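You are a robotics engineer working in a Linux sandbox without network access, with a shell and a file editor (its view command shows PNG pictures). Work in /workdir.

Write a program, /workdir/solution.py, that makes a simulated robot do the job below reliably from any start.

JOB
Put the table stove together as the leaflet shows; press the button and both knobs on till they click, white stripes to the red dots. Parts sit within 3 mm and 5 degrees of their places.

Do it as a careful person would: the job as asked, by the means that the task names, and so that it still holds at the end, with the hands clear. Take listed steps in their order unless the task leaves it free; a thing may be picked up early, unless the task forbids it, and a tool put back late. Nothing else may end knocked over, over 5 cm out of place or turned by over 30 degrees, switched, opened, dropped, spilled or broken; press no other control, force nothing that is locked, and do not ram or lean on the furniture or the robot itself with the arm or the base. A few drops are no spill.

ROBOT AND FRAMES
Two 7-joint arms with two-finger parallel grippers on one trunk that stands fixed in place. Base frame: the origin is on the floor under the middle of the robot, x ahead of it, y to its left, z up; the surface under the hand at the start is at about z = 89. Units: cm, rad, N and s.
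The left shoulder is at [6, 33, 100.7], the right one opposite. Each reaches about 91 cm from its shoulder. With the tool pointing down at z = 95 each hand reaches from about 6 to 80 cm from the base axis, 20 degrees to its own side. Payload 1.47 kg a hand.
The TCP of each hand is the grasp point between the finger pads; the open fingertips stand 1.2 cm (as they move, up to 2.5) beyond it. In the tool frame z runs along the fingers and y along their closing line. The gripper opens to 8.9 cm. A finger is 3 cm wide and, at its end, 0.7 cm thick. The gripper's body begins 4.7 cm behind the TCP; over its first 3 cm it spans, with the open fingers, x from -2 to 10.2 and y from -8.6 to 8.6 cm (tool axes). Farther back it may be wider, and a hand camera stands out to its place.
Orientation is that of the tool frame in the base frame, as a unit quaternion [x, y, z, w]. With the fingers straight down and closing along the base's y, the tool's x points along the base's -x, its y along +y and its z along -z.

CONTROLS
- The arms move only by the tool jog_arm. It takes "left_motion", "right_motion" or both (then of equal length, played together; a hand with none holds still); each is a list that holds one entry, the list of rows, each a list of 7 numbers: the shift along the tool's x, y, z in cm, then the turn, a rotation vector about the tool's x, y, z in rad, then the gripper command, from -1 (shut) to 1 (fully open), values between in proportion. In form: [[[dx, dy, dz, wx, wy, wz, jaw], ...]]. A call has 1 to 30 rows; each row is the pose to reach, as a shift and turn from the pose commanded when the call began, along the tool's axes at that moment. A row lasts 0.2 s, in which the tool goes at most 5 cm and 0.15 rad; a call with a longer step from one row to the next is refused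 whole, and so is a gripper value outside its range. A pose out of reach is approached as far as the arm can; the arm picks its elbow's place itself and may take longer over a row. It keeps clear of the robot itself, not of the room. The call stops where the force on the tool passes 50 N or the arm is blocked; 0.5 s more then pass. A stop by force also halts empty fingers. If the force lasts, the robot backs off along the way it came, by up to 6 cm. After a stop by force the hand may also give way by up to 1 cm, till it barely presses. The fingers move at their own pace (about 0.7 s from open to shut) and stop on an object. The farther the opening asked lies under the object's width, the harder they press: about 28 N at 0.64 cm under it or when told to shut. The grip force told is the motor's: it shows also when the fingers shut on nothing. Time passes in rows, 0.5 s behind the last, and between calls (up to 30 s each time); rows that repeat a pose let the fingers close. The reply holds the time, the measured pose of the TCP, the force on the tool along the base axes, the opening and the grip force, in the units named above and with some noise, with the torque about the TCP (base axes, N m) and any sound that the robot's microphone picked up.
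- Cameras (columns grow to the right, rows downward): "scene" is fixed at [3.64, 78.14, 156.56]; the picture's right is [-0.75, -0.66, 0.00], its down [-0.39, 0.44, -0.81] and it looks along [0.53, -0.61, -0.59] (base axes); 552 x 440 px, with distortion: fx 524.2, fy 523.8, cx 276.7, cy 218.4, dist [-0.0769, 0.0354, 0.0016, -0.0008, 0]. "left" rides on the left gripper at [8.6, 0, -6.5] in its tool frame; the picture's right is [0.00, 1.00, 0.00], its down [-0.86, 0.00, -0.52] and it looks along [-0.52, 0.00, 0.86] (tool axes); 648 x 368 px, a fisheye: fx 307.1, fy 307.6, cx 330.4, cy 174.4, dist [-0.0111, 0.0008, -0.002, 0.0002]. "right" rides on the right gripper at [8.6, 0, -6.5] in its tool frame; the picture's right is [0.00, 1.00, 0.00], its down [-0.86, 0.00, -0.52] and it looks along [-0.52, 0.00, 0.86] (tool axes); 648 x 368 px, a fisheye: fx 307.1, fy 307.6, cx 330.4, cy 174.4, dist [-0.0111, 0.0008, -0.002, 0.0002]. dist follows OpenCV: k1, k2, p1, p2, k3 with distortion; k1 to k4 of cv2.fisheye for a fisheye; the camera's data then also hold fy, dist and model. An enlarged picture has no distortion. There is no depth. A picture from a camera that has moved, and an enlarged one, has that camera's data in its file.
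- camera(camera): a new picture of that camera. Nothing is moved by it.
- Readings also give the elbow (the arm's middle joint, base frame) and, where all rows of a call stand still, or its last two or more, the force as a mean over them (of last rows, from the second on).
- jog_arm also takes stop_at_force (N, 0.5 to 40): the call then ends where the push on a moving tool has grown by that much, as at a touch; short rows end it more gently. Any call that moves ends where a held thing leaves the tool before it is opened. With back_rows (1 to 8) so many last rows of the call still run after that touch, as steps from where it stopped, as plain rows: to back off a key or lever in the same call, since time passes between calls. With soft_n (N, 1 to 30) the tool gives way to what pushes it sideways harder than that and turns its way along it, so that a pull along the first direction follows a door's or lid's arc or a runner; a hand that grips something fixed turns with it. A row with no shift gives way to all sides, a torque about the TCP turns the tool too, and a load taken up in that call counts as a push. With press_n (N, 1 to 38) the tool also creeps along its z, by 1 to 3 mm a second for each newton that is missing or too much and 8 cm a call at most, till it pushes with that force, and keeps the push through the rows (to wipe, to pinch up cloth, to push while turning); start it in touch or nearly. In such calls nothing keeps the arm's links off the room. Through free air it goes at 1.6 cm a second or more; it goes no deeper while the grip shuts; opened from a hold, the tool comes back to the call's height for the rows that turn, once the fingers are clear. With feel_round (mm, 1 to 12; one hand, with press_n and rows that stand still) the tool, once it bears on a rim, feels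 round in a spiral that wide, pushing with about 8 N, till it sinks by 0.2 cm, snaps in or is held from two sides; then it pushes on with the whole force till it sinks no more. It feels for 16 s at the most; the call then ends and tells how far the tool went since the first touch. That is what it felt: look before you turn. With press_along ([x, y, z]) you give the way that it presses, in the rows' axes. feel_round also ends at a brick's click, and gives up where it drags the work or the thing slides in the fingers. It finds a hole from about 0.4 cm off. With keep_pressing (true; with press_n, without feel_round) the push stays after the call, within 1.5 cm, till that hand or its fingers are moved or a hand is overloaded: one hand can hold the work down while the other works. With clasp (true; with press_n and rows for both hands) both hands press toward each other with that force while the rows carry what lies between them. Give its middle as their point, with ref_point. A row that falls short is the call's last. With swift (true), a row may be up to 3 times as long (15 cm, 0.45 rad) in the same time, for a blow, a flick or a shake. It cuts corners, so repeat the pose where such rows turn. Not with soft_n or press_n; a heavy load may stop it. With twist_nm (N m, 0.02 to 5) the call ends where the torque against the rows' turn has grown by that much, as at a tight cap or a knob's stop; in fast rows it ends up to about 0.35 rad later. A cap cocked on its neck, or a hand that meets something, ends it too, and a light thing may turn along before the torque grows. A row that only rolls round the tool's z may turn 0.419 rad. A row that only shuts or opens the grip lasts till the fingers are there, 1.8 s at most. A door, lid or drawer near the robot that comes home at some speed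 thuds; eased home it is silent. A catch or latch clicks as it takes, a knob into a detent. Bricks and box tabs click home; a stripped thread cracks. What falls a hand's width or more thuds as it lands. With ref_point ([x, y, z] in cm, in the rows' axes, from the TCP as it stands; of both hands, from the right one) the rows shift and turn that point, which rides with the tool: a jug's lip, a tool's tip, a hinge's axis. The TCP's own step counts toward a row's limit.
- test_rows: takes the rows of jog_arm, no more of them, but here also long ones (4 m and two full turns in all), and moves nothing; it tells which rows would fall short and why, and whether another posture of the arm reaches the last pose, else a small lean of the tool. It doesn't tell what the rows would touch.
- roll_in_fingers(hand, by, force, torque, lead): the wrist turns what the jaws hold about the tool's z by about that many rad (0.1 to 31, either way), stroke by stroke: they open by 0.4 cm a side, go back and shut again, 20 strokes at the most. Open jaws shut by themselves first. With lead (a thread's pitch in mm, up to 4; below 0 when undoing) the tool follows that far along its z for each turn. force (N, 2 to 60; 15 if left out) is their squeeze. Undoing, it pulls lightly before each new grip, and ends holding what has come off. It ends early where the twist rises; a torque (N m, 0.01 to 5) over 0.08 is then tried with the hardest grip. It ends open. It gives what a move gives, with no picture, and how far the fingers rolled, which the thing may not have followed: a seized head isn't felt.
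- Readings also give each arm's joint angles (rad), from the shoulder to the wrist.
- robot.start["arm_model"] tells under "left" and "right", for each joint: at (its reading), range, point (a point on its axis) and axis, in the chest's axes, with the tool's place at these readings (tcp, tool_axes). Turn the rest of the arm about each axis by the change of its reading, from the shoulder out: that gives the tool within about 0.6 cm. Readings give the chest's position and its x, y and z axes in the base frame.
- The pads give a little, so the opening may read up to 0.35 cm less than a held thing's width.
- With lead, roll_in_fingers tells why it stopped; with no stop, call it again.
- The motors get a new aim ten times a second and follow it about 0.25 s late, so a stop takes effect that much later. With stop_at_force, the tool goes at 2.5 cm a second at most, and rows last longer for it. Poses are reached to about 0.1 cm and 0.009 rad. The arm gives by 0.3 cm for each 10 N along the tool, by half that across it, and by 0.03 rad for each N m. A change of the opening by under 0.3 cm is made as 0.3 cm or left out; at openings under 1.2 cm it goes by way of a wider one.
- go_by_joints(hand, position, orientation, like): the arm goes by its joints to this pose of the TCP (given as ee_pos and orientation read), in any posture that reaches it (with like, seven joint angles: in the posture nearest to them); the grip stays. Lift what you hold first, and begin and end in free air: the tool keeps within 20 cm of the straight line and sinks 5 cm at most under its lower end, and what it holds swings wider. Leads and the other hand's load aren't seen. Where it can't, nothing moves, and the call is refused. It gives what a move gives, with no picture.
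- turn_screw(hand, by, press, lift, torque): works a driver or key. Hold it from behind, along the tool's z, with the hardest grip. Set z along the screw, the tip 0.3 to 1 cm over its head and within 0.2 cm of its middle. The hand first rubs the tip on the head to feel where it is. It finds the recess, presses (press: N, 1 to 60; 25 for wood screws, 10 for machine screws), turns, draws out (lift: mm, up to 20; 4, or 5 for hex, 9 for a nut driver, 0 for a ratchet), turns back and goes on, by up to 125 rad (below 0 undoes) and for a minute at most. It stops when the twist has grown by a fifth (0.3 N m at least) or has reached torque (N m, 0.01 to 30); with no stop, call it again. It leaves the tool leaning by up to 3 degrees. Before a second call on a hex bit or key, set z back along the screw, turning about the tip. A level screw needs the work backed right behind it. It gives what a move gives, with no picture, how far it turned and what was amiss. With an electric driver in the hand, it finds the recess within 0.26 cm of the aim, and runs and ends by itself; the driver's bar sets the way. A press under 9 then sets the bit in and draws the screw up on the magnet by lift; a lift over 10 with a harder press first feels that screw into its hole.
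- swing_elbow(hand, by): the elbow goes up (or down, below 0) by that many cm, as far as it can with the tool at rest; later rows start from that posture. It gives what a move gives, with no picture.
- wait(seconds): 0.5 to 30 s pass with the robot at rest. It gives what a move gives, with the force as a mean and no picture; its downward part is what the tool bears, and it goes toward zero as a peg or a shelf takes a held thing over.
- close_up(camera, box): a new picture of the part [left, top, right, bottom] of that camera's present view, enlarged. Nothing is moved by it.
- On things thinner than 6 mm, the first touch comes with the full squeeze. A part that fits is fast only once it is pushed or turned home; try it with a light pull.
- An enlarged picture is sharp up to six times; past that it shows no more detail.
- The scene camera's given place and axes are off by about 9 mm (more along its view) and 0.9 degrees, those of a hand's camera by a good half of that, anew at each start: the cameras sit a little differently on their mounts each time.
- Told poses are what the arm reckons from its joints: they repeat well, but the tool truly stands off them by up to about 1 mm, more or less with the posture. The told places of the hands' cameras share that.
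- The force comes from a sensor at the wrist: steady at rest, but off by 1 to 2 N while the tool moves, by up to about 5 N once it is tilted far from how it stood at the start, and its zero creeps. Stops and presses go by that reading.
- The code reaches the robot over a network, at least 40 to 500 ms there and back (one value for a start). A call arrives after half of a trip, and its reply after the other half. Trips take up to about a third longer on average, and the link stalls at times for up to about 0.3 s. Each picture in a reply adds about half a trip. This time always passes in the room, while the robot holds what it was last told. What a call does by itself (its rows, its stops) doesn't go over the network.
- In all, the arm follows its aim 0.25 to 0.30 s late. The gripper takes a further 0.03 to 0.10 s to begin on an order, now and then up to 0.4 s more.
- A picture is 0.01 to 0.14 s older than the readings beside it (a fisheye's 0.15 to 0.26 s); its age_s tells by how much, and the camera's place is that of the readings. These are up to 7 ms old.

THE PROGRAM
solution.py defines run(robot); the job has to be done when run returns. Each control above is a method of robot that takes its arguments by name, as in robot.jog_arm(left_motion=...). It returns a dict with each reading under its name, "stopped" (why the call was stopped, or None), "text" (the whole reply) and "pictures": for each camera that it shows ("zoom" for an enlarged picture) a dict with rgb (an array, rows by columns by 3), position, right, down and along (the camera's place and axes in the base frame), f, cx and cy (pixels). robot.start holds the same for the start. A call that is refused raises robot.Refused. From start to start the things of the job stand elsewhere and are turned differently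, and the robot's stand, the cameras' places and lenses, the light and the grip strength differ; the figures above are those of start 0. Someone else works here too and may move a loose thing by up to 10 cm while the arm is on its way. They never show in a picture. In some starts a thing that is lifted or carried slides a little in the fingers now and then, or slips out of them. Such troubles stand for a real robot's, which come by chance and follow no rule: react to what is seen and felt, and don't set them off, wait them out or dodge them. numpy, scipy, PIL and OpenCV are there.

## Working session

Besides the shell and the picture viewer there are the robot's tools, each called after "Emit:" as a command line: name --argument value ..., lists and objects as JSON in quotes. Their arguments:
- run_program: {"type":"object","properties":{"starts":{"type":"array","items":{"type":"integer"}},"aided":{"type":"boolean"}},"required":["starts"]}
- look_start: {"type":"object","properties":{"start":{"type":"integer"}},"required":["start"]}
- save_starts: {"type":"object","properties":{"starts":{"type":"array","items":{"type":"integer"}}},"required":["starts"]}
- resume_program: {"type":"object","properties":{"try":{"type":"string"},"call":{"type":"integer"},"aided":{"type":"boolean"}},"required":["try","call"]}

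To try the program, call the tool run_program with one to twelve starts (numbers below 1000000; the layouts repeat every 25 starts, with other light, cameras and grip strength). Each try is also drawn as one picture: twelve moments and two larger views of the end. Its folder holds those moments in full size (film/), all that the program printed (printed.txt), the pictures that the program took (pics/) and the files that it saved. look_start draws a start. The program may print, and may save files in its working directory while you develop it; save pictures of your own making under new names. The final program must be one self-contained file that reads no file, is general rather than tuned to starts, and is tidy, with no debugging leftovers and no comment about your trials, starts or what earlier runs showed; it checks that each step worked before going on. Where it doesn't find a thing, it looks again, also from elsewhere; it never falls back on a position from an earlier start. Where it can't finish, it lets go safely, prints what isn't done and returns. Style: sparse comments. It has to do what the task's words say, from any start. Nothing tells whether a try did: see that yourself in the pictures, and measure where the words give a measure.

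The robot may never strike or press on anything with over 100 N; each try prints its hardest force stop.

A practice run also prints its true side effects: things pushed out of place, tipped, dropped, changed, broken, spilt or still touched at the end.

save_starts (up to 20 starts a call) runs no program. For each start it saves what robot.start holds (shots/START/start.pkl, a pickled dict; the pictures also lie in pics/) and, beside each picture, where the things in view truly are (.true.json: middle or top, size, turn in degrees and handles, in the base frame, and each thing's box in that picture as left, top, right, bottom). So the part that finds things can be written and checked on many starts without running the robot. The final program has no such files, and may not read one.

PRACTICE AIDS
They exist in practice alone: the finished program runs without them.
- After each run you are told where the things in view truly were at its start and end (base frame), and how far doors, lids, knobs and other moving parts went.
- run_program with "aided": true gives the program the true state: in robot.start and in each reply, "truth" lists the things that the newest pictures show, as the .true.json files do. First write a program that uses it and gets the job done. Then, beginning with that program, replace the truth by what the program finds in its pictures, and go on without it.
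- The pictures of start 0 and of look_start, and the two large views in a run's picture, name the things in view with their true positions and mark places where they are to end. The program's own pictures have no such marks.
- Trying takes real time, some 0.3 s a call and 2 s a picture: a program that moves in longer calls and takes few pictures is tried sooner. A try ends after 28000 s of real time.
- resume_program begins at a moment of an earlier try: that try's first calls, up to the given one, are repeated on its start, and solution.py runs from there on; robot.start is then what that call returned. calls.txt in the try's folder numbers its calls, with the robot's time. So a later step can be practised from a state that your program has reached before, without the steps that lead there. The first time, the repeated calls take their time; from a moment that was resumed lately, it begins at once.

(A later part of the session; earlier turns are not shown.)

```bash
cd /workdir && cat src/a_head.py src/b_geom.py src/c_vision.py src/d_fit.py
```

```text
"""Puts the table stove together: tubes, crowns, lids, grates, knobs, button. Units: cm, rad, N."""
import copy
import math

import cv2
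import numpy as np
from scipy.optimize import least_squares
from scipy.spatial import ConvexHull
from scipy.spatial.transform import Rotation


def rigid(turn=np.eye(3), shift=(0, 0, 0)):
    pose = np.eye(4)
    pose[:3, :3], pose[:3, 3] = turn, shift
    return pose


def rot(vector):
    return Rotation.from_rotvec(vector).as_matrix()


def twist(six):
    return rigid(rot(six[3:]), six[:3])


def six_of(pose):
    return np.concatenate([pose[:3, 3], Rotation.from_matrix(pose[:3, :3]).as_rotvec()])


def trued(pose):
    return twist(six_of(pose))


def inv(pose):
    return rigid(pose[:3, :3].T, -pose[:3, 3] @ pose[:3, :3])


def apply(pose, points):
    return np.asarray(points, float) @ pose[:3, :3].T + pose[:3, 3]


def upright(x, y, z, yaw=0.0):
    return rigid(rot([0, 0, yaw]), (x, y, z))


def shifted(pose, x=0.0, y=0.0, z=0.0):
    return rigid(shift=(x, y, z)) @ pose


def raised_to(pose, z):
    return shifted(pose, z=max(0.0, z - pose[2, 3]))


def yaw_of(pose):
    return math.atan2(pose[1, 0] - pose[0, 1], pose[0, 0] + pose[1, 1])


def tilt_of(pose):
    return math.acos(np.clip(pose[2, 2], -1, 1))


def level(pose):
    return upright(*pose[:3, 3], yaw_of(pose))


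def apart(a, b):
    return float(np.hypot(*(a[:2, 3] - b[:2, 3])))


def angle_between(a, b):
    return float(np.linalg.norm(six_of(inv(a) @ b)[3:]))


def wrap(angle):
    return (angle + math.pi) % (2 * math.pi) - math.pi


def ring(radius, z, x=0.0, y=0.0, n=48):
    a = np.arange(n) * 2 * math.pi / n
    return np.column_stack([x + radius * np.cos(a), y + radius * np.sin(a), np.full(n, z)])


def along_loop(loop, step):
    closed = np.vstack([loop, loop[:1]])
    run = np.concatenate([[0], np.cumsum(np.linalg.norm(np.diff(closed, axis=0), axis=1))])
    n = max(8, int(run[-1] / step))
    at = (np.arange(n) + 0.5) * run[-1] / n
    i = np.searchsorted(run, at, side="right") - 1
    way = (closed[i + 1] - closed[i]) / (run[i + 1] - run[i])[:, None]
    return closed[i] + way * (at - run[i])[:, None], way


def cone_of(solid, eye):
    """A convex solid's rim as seen from the eye, and the planes through both (normals outward)."""
    rays = solid - eye
    mean = (rays / np.linalg.norm(rays, axis=1)[:, None]).mean(0)
    mean /= np.linalg.norm(mean)
    a = np.cross(mean, np.eye(3)[np.argmin(np.abs(mean))])
    a /= np.linalg.norm(a)
    flat = rays @ np.column_stack([a, np.cross(mean, a)]) / np.maximum(rays @ mean, 1e-3)[:, None]
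    rim = cv2.convexHull((flat * 1000).astype(np.float32), returnPoints=False).ravel()
    planes = np.cross(rays[rim], np.roll(rays[rim], -1, axis=0))
    planes /= np.maximum(np.linalg.norm(planes, axis=1), 1e-12)[:, None]
    return solid[rim], planes * -np.sign(planes @ mean)[:, None]


# ---------------------------------------------------------------- pictures


class View:
    """A picture, with its camera's told place corrected by the error of its mount."""

    def __init__(self, pic, mount=np.zeros(6)):
        self.rgb = np.ascontiguousarray(pic["rgb"])
        self.told = trued(rigid(np.column_stack([pic["right"], pic["down"], pic["along"]]), pic["position"]))
        self.pose = self.told @ twist(mount)
        self.eye = self.pose[:3, 3]
        self.focal = np.array([pic["f"], pic.get("fy", pic["f"])], float)
        self.middle = np.array([pic["cx"], pic["cy"]], float) - 0.5
        self.fisheye = pic.get("model") == "fisheye"
        self.dist = np.array(pic.get("dist", np.zeros(4)), float)
        self.size = np.array(self.rgb.shape[1::-1])
        self.smooth = cv2.GaussianBlur(self.rgb.astype(np.float32), (0, 0), 0.8 if self.fisheye else 1.2)
        self.covers = []

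    def covered(self, solids):
        """The same view, knowing of more convex solids that hide what lies behind them."""
        view = copy.copy(self)
        view.covers = list(self.covers)
        for solid in solids:
            faces = ConvexHull(solid).equations
            view.covers.append((cone_of(solid, self.eye)[1], faces[faces[:, :3] @ self.eye + faces[:, 3] > 0]))
        return view

    def hides(self, points, black=False):
        """Which points lie behind a cover; black ones are lost in front of one as well."""
        hidden = np.zeros(len(points), bool)
        for cone, faces in self.covers:
            in_front = np.any(points @ faces[:, :3].T + faces[:, 3] > 0, axis=1)
            hidden |= (((points - self.eye) @ cone.T).max(axis=1) < 0.15) & (black | ~in_front)
        return hidden

    def scale_at(self, point):
        return self.focal[0] / np.linalg.norm(self.eye - point)

    def project(self, points, pose=None):
        c = apply(inv(self.pose if pose is None else pose), np.atleast_2d(points))
        if self.fisheye:
            r = np.maximum(np.hypot(c[:, 0], c[:, 1]), 1e-9)
            a = np.arctan2(r, c[:, 2])
            flat = c[:, :2] * (a * np.polyval([*self.dist[3::-1], 1], a * a) / r)[:, None]
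        else:
            flat = c[:, :2] / np.maximum(c[:, 2:], 1e-3)
        return flat * self.focal + self.middle

    def shows(self, uv):
        ok = np.all((uv >= 2) & (uv <= self.size - 3), axis=1)
        if self.fisheye:
            ok &= np.hypot(*(uv - self.middle).T) < 1.03 * self.focal[0]
        return ok

    def sample(self, uv):
        uv = uv.astype(np.float32)
        return cv2.remap(self.smooth, uv[..., 0], uv[..., 1], cv2.INTER_LINEAR, borderMode=cv2.BORDER_REPLICATE)


class Shape:
    """Convex solids, whose outline is sought, marks on faces that look up, creases that show from near,
    and a bore, whose far end shows through its near one."""

    def __init__(self, solids, marks=(), creases=(), bore=(), tone="black"):
        self.solids, self.marks, self.creases = list(solids), list(marks), list(creases)
        self.bore, self.tone = bore, tone
        self.points = np.vstack(self.solids + [m for m, _ in self.marks])
        self.middle = (self.points.min(0) + self.points.max(0)) / 2
        self.radius = np.linalg.norm(self.points - self.middle, axis=1).max()

    def placed(self, pose):
        return [apply(pose, s) for s in self.solids]


def outline(view, shape, pose):
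    """The shape's edges that the view should show (points in the shape's axes, outward normals in the
    picture, tones), and what share of all its edges they are."""
    eye, scale = apply(inv(pose), view.eye), view.scale_at(apply(pose, shape.middle))
    cones = [cone_of(s, eye) for s in shape.solids]
    loops = [(rim, shape.tone, cones[:k] + cones[k + 1:]) for k, (rim, _) in enumerate(cones)]
    marks = shape.marks + [(crease, "any") for crease in shape.creases if scale > 35]
    loops += [(mark, tone, ()) for mark, tone in marks if eye[2] > mark[0, 2]]
    if shape.bore:
        near, far = sorted(shape.bore, key=lambda end: np.linalg.norm(end.mean(0) - eye))
        loops.append((far, "any", ()))
    points, ways, centres, tones = [], [], [], []
    for loop, tone, rest in loops:
        p, way = along_loop(loop, max(4 / scale, shape.radius / 150))
        keep = np.ones(len(p), bool)
        if shape.bore and loop is far:
            keep = ((p - eye) @ cone_of(near, eye)[1].T).max(axis=1) < -0.1
        for _, planes in rest:
            keep &= ((p - eye) @ planes.T).max(axis=1) > 0.02
        points.append(p[keep])
        ways.append(way[keep])
        centres.append(np.tile(loop.mean(0), (keep.sum(), 1)))
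        tones += [tone] * keep.sum()
    points, ways, centres, tones = np.vstack(points), np.vstack(ways), np.vstack(centres), np.array(tones)
    uv = view.project(apply(pose, points))
    t = view.project(apply(pose, points + 0.01 * ways)) - uv
    normals = np.column_stack([t[:, 1], -t[:, 0]]) / np.maximum(np.hypot(*t.T), 1e-9)[:, None]
    normals *= np.sign(np.sum(normals * (uv - view.project(apply(pose, centres))), axis=1))[:, None]
    keep = view.shows(uv) & ~view.hides(apply(pose, points), tones == "black")
    return points[keep], normals[keep], tones[keep], keep.mean()


def tone_of(rgb, tone):
    """A measure that rises from a thing of that tone to its surroundings."""
    r, g, b = rgb[..., 0], rgb[..., 1], rgb[..., 2]
    if tone == "brass":
        return 1.5 * b - 0.9 * r - 0.6 * g
    if tone == "red":
        return g + 0.5 * b - 1.5 * r
    return (r + g + b) * (-1 / 3 if tone == "white" else 1 / 3)


def find_edges(view, uv, normals, tones, reach):
    """The likeliest edge across each point, within reach: its offset in pixels and its clearness."""
    rgb = view.sample(uv[:, None, :] + normals[:, None, :] * np.arange(-reach - 2, reach + 3)[None, :, None])
    slope = np.zeros((len(uv), 2 * reach + 3))
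    for tone in set(tones):
        measure = tone_of(rgb[tones == tone], tone)
        rise = measure[:, 2:] - measure[:, :-2]
        slope[tones == tone] = np.abs(rise) if tone == "any" else rise
    slope /= rgb.mean(axis=(1, 2))[:, None] + 15
    inner = slope[:, 1:-1]
    peaks = np.where((inner >= slope[:, :-2]) & (inner > slope[:, 2:]), np.maximum(inner, 0), 0)
    offsets = np.arange(-reach, reach + 1)
    best = np.argmax(np.sqrt(np.minimum(peaks, 0.4)) * np.exp(-0.5 * (offsets / reach) ** 2), axis=1)
    rows = np.arange(len(uv))
    a, b, c = slope[rows, best], slope[rows, best + 1], slope[rows, best + 2]
    fine = np.clip(0.5 * (a - c) / np.minimum(a - 2 * b + c, -1e-9), -0.5, 0.5)
    return offsets[best] + fine, np.clip((peaks[rows, best] - 0.025) / 0.06, 0, 1)


class Fit:
    """score: the share of the edges in view that were found in place; shown: the share in view."""

    def __init__(self, pose, score=0.0, shown=0.0, cov=None):
        self.pose, self.score, self.shown, self.cov = pose, score, shown, cov


def best_of(fits):
    return max(fits, key=lambda f: f.score, default=Fit(None))


def fit(views, shape, pose, spread, reach=0.5, axes=None):
    """Moves the shape onto its edges in the views.

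    spread: how far it may be off along and about the axes (its own if none are given); 0 holds it.
    """
    axes = pose if axes is None else axes
    local, spread, six = inv(axes) @ pose, np.array(spread, float), np.zeros(6)
    free = np.flatnonzero(spread)
    slack = 0.01 if len(views) == 1 else 0.035

    def place(x):
        return axes @ twist(x) @ local

    def gaps(x):
        return np.concatenate([np.sum(view.project(apply(place(x), points)) * normals, 1) - target
                               for view, points, normals, target in edges])

    for share in (1.0, 0.6, 0.35, 0.2, 0.1, 0.0):
        now, edges, weight, width, shown = place(six), [], [], [], 0.0
        for view in views:
            points, normals, tones, part = outline(view, shape, now)
            shown = max(shown, part)
            if len(points):
                scale = view.scale_at(apply(now, shape.middle))
                px = int(np.clip(max(share * reach, 2 * slack) * scale, 3, 60))
                uv = view.project(apply(now, points))
                offset, clear = find_edges(view, uv, normals, tones, px)
                edges.append((view, points, normals, np.sum(uv * normals, 1) + offset))
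                weight += list(clear)
                width += [max(0.7, 0.2 * px, slack * scale)] * len(uv)
        if len(weight) < 12:
            return Fit(pose)
        weight, width, gap = np.array(weight), np.array(width), gaps(six)
        jac = np.column_stack([(gaps(six + 1e-4 * np.eye(6)[k]) - gap) / 1e-4 for k in free])
        move, prior = np.zeros(len(free)), 1 / spread[free] ** 2
        for k in range(8):
            r = (gap + jac @ move) / (width * (3.0 if k < 2 and share > 0.3 else 1.0))
            w = weight / (1 + r * r) ** (1 if k < 4 else 2) / (3 * width) ** 2
            info = jac.T @ (jac * w[:, None]) + np.diag(prior)
            move = -np.linalg.solve(info, jac.T @ (w * gap) + prior * six[free])
        six[free] += move
    score = np.mean(np.minimum(2 * weight, 1) * (np.abs(gap + jac @ move) < 2.1 * width))
    return Fit(trued(place(six)), float(score), shown, np.linalg.inv(info))
```

```bash
cd /workdir && cat src/e_models.py src/f_search.py src/g_hand.py
```

```text
# ---------------------------------------------------------------- the things

TABLE_Z, TRAY_Z, STOVE_Z = 89.0, 89.4, 95.0


def lathe(*profile, x=0.0, y=0.0, n=48):
    return np.vstack([ring(r, z, x, y, n) for r, z in profile])


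def block(xs, ys, zs, bevel=0.0):
    corners = []
    for cut in (np.ones((3, 3)) - np.eye(3)) * bevel if bevel else [np.zeros(3)]:
        ends = [(lo + c, hi - c) for (lo, hi), c in zip((xs, ys, zs), cut)]
        corners += [(x, y, z) for x in ends[0] for y in ends[1] for z in ends[2]]
    return np.array(corners, float)


def circle_edge(radius, z, x=0.0, y=0.0, n=32):
    return ring(radius, z, x, y, n), ring(1, 0, n=n)[:, :2]


def joined(edges):
    return np.vstack([p for p, _ in edges]), np.vstack([n for _, n in edges])


def top_rims(solids):
    rims = []
    for solid in solids:
        hull = cv2.convexHull(solid[:, :2].astype(np.float32))[:, 0].astype(float)
        rims.append(along_loop(np.column_stack([hull, np.full(len(hull), solid[:, 2].max())]), 0.5)[0])
    return np.vstack(rims)


class Kind:
    """A sort of part, with its origin under its middle.

    sign: a level pattern of edges that it is sought by; width, tip, offset: the grip's width, the
    fingertips' height and their distance from its middle; period: the turn after which it looks
    the same (0 if round); lean: how far the hand may lean on it.
    """

    def __init__(self, name, shape, sign, width, tip, offset=0.0, period=0.0, lean=0.45):
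        self.name, self.shape, self.sign = name, shape, sign
        self.width, self.tip, self.offset, self.period, self.lean = width, tip, offset, period, lean
        self.height = shape.points[:, 2].max()
        self.radius = np.hypot(*shape.points[:, :2].T).max()
        self.rims = top_rims(shape.solids)

    def turns(self):
        """The turns about its axis that leave it as it is."""
        return [upright(0, 0, 0, a) for a in np.arange(0, 6.28, self.period or math.pi / 12)]


def tube_kind():
    solids = [lathe((1.2, 1.2), (1.2, 2.16), (1.16, 2.2)), lathe((0.745, 0), (0.825, 0.08), (0.825, 1.2))]
    return Kind("tube", Shape(solids, creases=[ring(0.75, 2.2)], tone="brass"), circle_edge(1.3, 1.5), 2.4, 1.3)


def crown_kind(name, r, bore):
    marks = [(ring(bore + 0.125, 3.0), "any"), (ring(bore, 2.9), "any")]
    shape = Shape([lathe((r, 0), (r, 2.95), (r - 0.05, 3.0))], marks, [ring(r - 0.03, 2.98)],
                  (ring(bore, 2.9), ring(bore, 0.05)), "any")
    return Kind(name, shape, joined([circle_edge(r, 3.0), circle_edge(bore + 0.06, 3.0)]), 2 * r, 1.0)


def lid_kind(name, r, spigot):
    solids = [lathe((r, 0.6), (r, 1.3), (r - 0.3, 1.5)), lathe((spigot - 0.12, 0), (spigot, 0.12), (spigot, 0.6))]
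    return Kind(name, Shape(solids, creases=[ring(r - 0.3, 1.5), ring(r, 1.3)]), circle_edge(r + 0.1, 1.0), 2 * r, 0.3)


def grate_kind():
    side = [lathe((0.29, 0), (0.39, 0.1), (0.39, 2.92), (0.31, 3.0), x=6.79, y=6.79, n=16),
            block((6.5, 7.08), (-6.79, 6.79), (1.95, 2.93), 0.06),
            block((2.62, 7.06), (-0.29, 0.29), (4.25, 5.2), 0.06),
            block((6.1, 7.06), (-0.29, 0.29), (2.85, 4.35), 0.06)]
    bar = [(np.array([(6.8 + 0.45 * s, y, 2.45) for y in (-5.5, -4.2, -2.9, -1.6, 1.6, 2.9, 4.2, 5.5)]),
            np.tile([s, 0.0], (8, 1))) for s in (1, -1)]
    turns = [upright(0, 0, 0, k * math.pi / 2) for k in range(4)]
    sign = joined([(apply(t, p), n @ t[:2, :2].T) for t in turns for p, n in bar])
    shape = Shape([apply(t, s) for t in turns for s in side])
    return Kind("grate", shape, sign, 0.58, 3.6, offset=4.8, period=math.pi / 2, lean=0.65)


def knob_kind():
    solids = [lathe((1.7, 0), (1.7, 1.0), (1.6, 1.1)), block((-1.58, 1.58), (-0.58, 0.58), (0.9, 2.4), 0.12)]
    stripe = np.array([(0.2, -0.14, 2.41), (1.4, -0.14, 2.41), (1.4, 0.14, 2.41), (0.2, 0.14, 2.41)])
    return Kind("knob", Shape(solids, [(stripe, "white")]), circle_edge(1.85, 0.9), 1.18, 1.2,
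                period=2 * math.pi, lean=0.3)


def button_kind():
    shape = Shape([lathe((0.9, 0), (0.9, 1.3), (0.7, 1.5))], creases=[ring(0.7, 1.5), ring(0.9, 1.3)], tone="red")
    return Kind("button", shape, circle_edge(1.0, 0.7), 1.8, 0.25)


CROWNS = crown_kind("large crown", 2.8, 2.15), crown_kind("small crown", 2.25, 1.65)
LIDS = lid_kind("large lid", 2.9, 2.1), lid_kind("small lid", 2.35, 1.6)
TUBE, GRATE, KNOB, BUTTON = tube_kind(), grate_kind(), knob_kind(), button_kind()

# The stove's axes: origin on its top between the burners, x to its back, y to its left.
BURNER_YS, SHAFT_YS, BUTTON_Y, CONTROLS_X = (9.8, -9.8), (5.4, -5.4), 14.0, -12.4
SOCKETS = [(a * 6.8, y + b * 6.8) for y in BURNER_YS for a in (1, -1) for b in (1, -1)]
STOVE_BODY = block((-16.0, 9.0), (-19.5, 19.5), (-6.0, 0.0))
STOVE = Kind(
    "stove",
    Shape([lathe((0.9, 0), (0.9, 0.55), (0.85, 0.6), x=x, y=y, n=24) for x, y in SOCKETS]
          + [lathe((0.3, 0), (0.3, 0.7), (0.2, 0.8), x=CONTROLS_X, y=BUTTON_Y, n=16)],
          [(ring(5.985, 0.02, 0, y, 96), "black") for y in BURNER_YS]
          + [(ring(0.44, 0.02, -10.0, y, 24), "red") for y in SHAFT_YS]),
    joined([circle_edge(6.0, 0, 0, y) for y in BURNER_YS] + [circle_edge(1.0, 0, x, y, 4) for x, y in SOCKETS]),
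    0, 0, period=2 * math.pi)


# ---------------------------------------------------------------- searching


def sign_peaks(view, kind, z, middle, half, count):
    """The likeliest poses of a kind of thing that stands on that level near the middle."""
    points, normals = kind.sign
    blur = np.clip(0.03 * kind.radius + 0.12, 0.15, 0.45)
    cell = 0.75 * blur
    rim = int(np.hypot(*points[:, :2].T).max() / cell) + 2
    xs, ys = (middle[k] + cell * np.arange(-int(half[k] / cell) - rim, int(half[k] / cell) + rim + 1) for k in (0, 1))
    grid = np.stack(np.broadcast_arrays(xs[:, None], ys[None, :], z + points[0, 2]), -1).reshape(-1, 3)
    uv = view.project(grid)
    seen = view.shows(uv) & ~view.hides(grid)
    rgb = cv2.GaussianBlur(view.sample(uv.reshape(len(xs), len(ys), 2)), (0, 0), blur / cell)
    tone = tone_of(rgb, kind.shape.tone)
    gx, gy = (g / (cv2.blur(rgb.mean(2), (7, 7)) + 15) for g in np.gradient(tone))
    weight = seen.reshape(tone.shape) / np.sqrt(gx * gx + gy * gy + (0.02 if kind.shape.tone == "any" else 0.06) ** 2)
    gx, gy = (gx * weight).astype(np.float32), (gy * weight).astype(np.float32)
    nx, ny = len(xs) - 2 * rim, len(ys) - 2 * rim
    best, best_yaw = np.full((nx, ny), -1.0), np.zeros((nx, ny))
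    period = {KNOB: 0, STOVE: math.pi}.get(kind, kind.period)
    for yaw in np.arange(0, period, 2 * blur / kind.radius) if period else [0.0]:
        turn = rot([0, 0, yaw])[:2, :2]
        total = np.zeros((nx, ny), np.float32)
        for (i, j), (a, b) in zip(np.rint(points[:, :2] @ turn.T / cell).astype(int) + rim, normals @ turn.T):
            along = float(a) * gx[i:i + nx, j:j + ny] + float(b) * gy[i:i + nx, j:j + ny]
            total += along * along if kind.shape.tone == "any" else along
        best_yaw[total > best] = yaw
        best = np.maximum(best, total)
    peaks = []
    for _ in range(count):
        i, j = np.unravel_index(np.argmax(best), best.shape)
        if best[i, j] < 0.25 * len(points):
            break
        peaks.append(upright(xs[i + rim], ys[j + rim], z, best_yaw[i, j]))
        cv2.circle(best, (int(j), int(i)), int(max(1.5, 0.3 * kind.radius) / cell), -1.0, -1)
    return peaks


def stripe_yaw(view, pose):
    yaws = np.arange(72) * math.pi / 36
    spots = [[apply(pose, (r * math.cos(a), r * math.sin(a), 2.4)) for r in (0.5, 0.8, 1.1)] for a in yaws]
    light = view.sample(view.project(np.reshape(spots, (-1, 3))).reshape(72, 3, 2)).mean(axis=(1, 2))
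    return yaws[np.argmax(light - 0.5 * (np.roll(light, 7) + np.roll(light, -7)))]


def solid_share(view, kind, pose):
    """How much of a black thing's top is black; other kinds pass."""
    if kind not in LIDS and kind is not KNOB:
        return 1.0
    top = np.vstack([ring(s * kind.radius, 1.2, n=16) for s in (0.3, 0.6, 0.8)])
    around = ring(kind.radius + 1.3, 0.5, n=24)
    inside, outside = (view.sample(view.project(apply(pose, p))[None]).mean(2)[0] for p in (top, around))
    return float(np.mean(inside < 0.75 * np.percentile(outside, 70)))


def fit_standing(view, kind, pose, reach):
    spread = [0.6, 0.6, 0.2, 0, 0, 0.1 * bool(kind.period)]
    if kind in (GRATE, STOVE):
        spread[2:5] = 0.4, 0.02, 0.02
    found = fit([view], kind.shape, pose, spread, reach)
    found.score *= min(1.0, found.shown / (0.3 if kind is STOVE else 0.6))
    found.score *= min(1.0, solid_share(view, kind, found.pose) / 0.8)
    return found


def search(view, kind, z, middle, half, count=4, thorough=False):
    """Fits of a kind of thing that stands at that height near the middle, best first."""
    fits = []
    for pose in sign_peaks(view, kind, z, middle, half, count):
        if kind is KNOB:
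            pose = pose @ upright(0, 0, 0, stripe_yaw(view, pose))
        if kind is STOVE and pose[0, 0] < 0:
            pose = pose @ upright(0, 0, 0, math.pi)
        found = fit_standing(view, kind, pose, 0.6)
        for step in (0.55, 0.22) if thorough else ():
            if found.score < 0.7:
                starts = [shifted(found.pose, x, y, z - found.pose[2, 3]) for x, y, _ in ring(step, 0, n=6)]
                found = best_of([found] + [fit_standing(view, kind, start, 0.6 * step) for start in starts])
        fits.append(found)
    return sorted(fits, key=lambda f: -f.score)


# ---------------------------------------------------------------- the hands

DOWN = np.diag([-1.0, 1.0, -1.0])
FULL_OPENING, REACH, WRIST_RANGE = 8.88, 63.3, 2.2


def tool_pose(position, yaw, pitch=0.0):
    """Fingers down; at yaw 0 the camera is on the robot's side, and pitch raises it."""
    return rigid(rot([0, 0, yaw]) @ DOWN @ rot([0, pitch, 0]), position)


def lean_of(up):
    """The level rotation vector that tips the vertical into that direction."""
    axis = np.cross([0, 0, 1.0], up)
    return axis * math.atan2(np.linalg.norm(axis), up[2]) / max(np.linalg.norm(axis), 1e-9)


def fingertip(opening):
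    return float(np.interp(opening, [0, 1.8, 3.1, 4.5, 5.3, 6.7, 8.9], [2.44, 2.5, 2.5, 2.37, 2.23, 1.96, 1.23]))


def gripper_gaps(pose, opening, points):
    """The distance from each point to the gripper."""
    x, y, z = apply(inv(pose), points).T
    tip, half, p = fingertip(opening), opening / 2, np.column_stack([x, np.abs(y), z])
    boxes = [((-1.5, half, -9), (1.5, half + 1.0, tip)), ((-1.6, half, -9), (1.6, half + 1.8, tip - 1.5)),
             ((-1.8, half, -9), (1.8, half + 2.8, tip - 3.2)), ((-2.2, 0, -30), (2.2, half + 4.4, tip - 5.3)),
             ((0, 0, -30), (10.3, 2.2, -4.6)), ((-9, 0, -30), (9, 5, -7.5))]
    return np.min([np.linalg.norm(p - np.clip(p, low, high), axis=1) for low, high in boxes], axis=0)


class Hand:
    def __init__(self, robot, name):
        self.robot, self.name, self.side = robot, name, 1 if name == "left" else -1
        self.state, self.jaw, self.mount = robot.start, 1.0, np.zeros(6)
        self.shoulder = np.add(self.state["chest position"], self.state["arm_model"][name]["point"][0])
        self.camera, self.aim, self.heard = np.eye(4), self.pose, ""
        self.lens = self.view_of(self.state["pictures"][name])

    def reading(self, key):
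        return np.array(self.state[f"{self.name}_{key}"], float)

    @property
    def pose(self):
        return rigid(Rotation.from_quat(self.reading("orientation")).as_matrix(), self.reading("ee_pos"))

    @property
    def opening(self):
        return float(self.reading("gripper_width"))

    def holds(self, kind):
        return self.jaw == -1 and -0.5 < self.opening - kind.width < 0.25

    def bearing(self, position):
        return math.atan2(position[1] - self.shoulder[1], position[0] - self.shoulder[0])

    def angles(self, pose, near=0.0):
        """The wrist's turn (0 with the camera away from the shoulder) and the tool's lean."""
        lean = lean_of(-pose[:3, 2])
        yaw = yaw_of(rot(-lean) @ pose[:3, :3] @ DOWN)
        return near + wrap(yaw - self.bearing(pose[:3, 3]) - math.pi - near), lean

    def wrist(self, pose):
        z = pose[:3, 2]
        away = pose[:3, 3] - self.shoulder
        across = away - z * (away @ z)
        return away - 24.68 * z - 7.63 * across / np.linalg.norm(across)

    def stretch(self, pose):
        return np.linalg.norm(self.wrist(pose))

    def reaches(self, pose):
        return 28 < self.stretch(pose) < REACH and abs(self.angles(pose)[0]) < WRIST_RANGE

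    def within_reach(self, pose):
        while self.stretch(pose) > REACH and np.hypot(*(pose[:2, 3] - self.shoulder[:2])) > 30:
            a = self.bearing(pose[:3, 3])
            pose = shifted(pose, -0.5 * math.cos(a), -0.5 * math.sin(a))
        return pose

    def above(self, spot, height, turn=0.0, pitch=0.0, back=0.0):
        """A pose from which the camera sees the spot well."""
        pose = tool_pose(spot, self.bearing(spot) + math.pi + turn, pitch)
        return self.within_reach(pose @ rigid(shift=(back, 0, -height)))

    def jog(self, rows, **options):
        rows = [[float(v) for v in row] + [self.jaw] for row in rows]
        self.state = self.robot.jog_arm(**{f"{self.name}_motion": [rows]}, **options)
        self.heard += " ".join(line for line in self.state["text"].splitlines() if line.startswith("heard"))

    def go(self, goal, step=4.0, elbow_up=False, **options):
        """Moves in a straight line; tells whether it got there."""
        start = self.aim
        turn, lean = self.angles(start, self.side * self.reading("joint angles")[6])
        turn_to, lean_to = self.angles(goal)
        yaw, yaw_to = turn + self.bearing(start[:3, 3]) + math.pi, turn_to + self.bearing(goal[:3, 3]) + math.pi
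        way = goal[:3, 3] - start[:3, 3]
        swing = math.hypot(yaw_to - yaw, np.linalg.norm(lean_to - lean))
        n = int(max(np.linalg.norm(way) / step, swing / 0.125)) + 1
        shares = np.arange(1, n + 1) / n
        if n > 2 and step > 1:
            shares = np.concatenate([[0.35 / n], shares[:-1], [1 - 0.35 / n, 1.0]])
        poses = [rigid(rot(lean + s * (lean_to - lean)) @ rot([0, 0, yaw + s * (yaw_to - yaw)]) @ DOWN,
                       start[:3, 3] + s * way) for s in shares] + [goal]
        rows = 9 if elbow_up and swing > 1.2 else 30
        for first in range(0, len(poses), rows):
            part = poses[first:first + rows]
            self.jog([six_of(inv(self.aim) @ p) for p in part], **options)
            off = six_of(inv(part[-1]) @ self.pose)
            if self.state["stopped"] or np.linalg.norm(off[:3]) > 0.8 or np.linalg.norm(off[3:]) > 0.06:
                self.aim = self.pose
                return False
            # The pose that the arm holds as commanded isn't told, so it is reckoned along.
            self.aim = part[-1] @ twist(off * (0 if options else 0.35))
            if elbow_up:
                self.raise_elbow()
        return True

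    def settle(self, goal):
        for _ in range(2):
            if apart(self.pose, goal) > 0.07:
                self.aim = self.aim @ twist(0.7 * six_of(inv(self.aim) @ self.pose))
                self.go(goal)

    def elbow_sag(self):
        """How far the elbow stands below the highest place that it could swing to."""
        tool, elbow = self.pose, self.reading("elbow") - self.shoulder
        line = self.wrist(tool) / self.stretch(tool)
        across = elbow - line * (elbow @ line)
        return np.linalg.norm(across) * math.sqrt(1 - line[2] ** 2) - across[2]

    def raise_elbow(self):
        sag = self.elbow_sag()
        if sag > 0.5:
            self.state = self.robot.swing_elbow(hand=self.name, by=float(sag + 1))
            self.aim = self.pose

    def press(self, force, rows=8, **options):
        """Pushes straight down with that force."""
        self.jog([np.zeros(6)] * rows, press_n=force, press_along=(-self.aim[2, :3]).tolist(), **options)
        self.aim = self.pose

    def travel(self, goal, height, step=4.0):
        """Goes to the goal, crossing at that height or more unless it is right above or below."""
        legs = [goal]
        if apart(self.aim, goal) > 1.0 or angle_between(self.aim, goal) > 0.2:
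            legs = [self.within_reach(raised_to(pose, height)) for pose in (self.aim, goal)] + legs
        for leg in legs:
            if np.any(np.abs(six_of(inv(self.aim) @ leg)) > [0.1] * 3 + [0.01] * 3):
                if not self.go(leg, step, elbow_up=self.jaw > -1 and leg[2, 3] > height - 0.5):
                    return False
        return True

    def set_opening(self, opening):
        jaw = float(np.clip(2 * opening / FULL_OPENING - 1, -1, 1))
        if jaw != self.jaw:
            self.jaw = jaw
            self.jog([np.zeros(6)] * 2)

    def fingers(self):
        """The fingers, as solids that hide what lies behind them."""
        tip, half = fingertip(self.opening) + 0.15, self.opening / 2
        section = (half - 0.1, tip), (half + 1.2, tip), (half - 0.1, -4.0), (half + 3.4, -4.0)
        return [apply(self.pose, [(x, s * y, z) for x in (-1.7, 1.7) for y, z in section]) for s in (1, -1)]

    @property
    def eye(self):
        return self.pose @ self.camera @ twist(self.mount)

    def view_of(self, pic):
        view = View(pic, self.mount)
        self.camera = inv(self.pose) @ view.told
        return view.covered(self.fingers())

    def look(self):
        return self.view_of(self.robot.camera(camera=self.name)["pictures"][self.name])

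    def zoom(self, spot, radius):
        half = self.lens.focal[0] * math.atan2(radius, np.linalg.norm(spot - self.eye[:3, 3]))
        half = int(np.clip(half, 54, self.lens.size[1] / 2))
        u, v = np.clip(self.lens.project(spot, self.eye)[0], half, self.lens.size - half).astype(int).tolist()
        reply = self.robot.close_up(camera=self.name, box=[u - half, v - half, u + half, v + half])
        return self.view_of(reply["pictures"]["zoom"])
```

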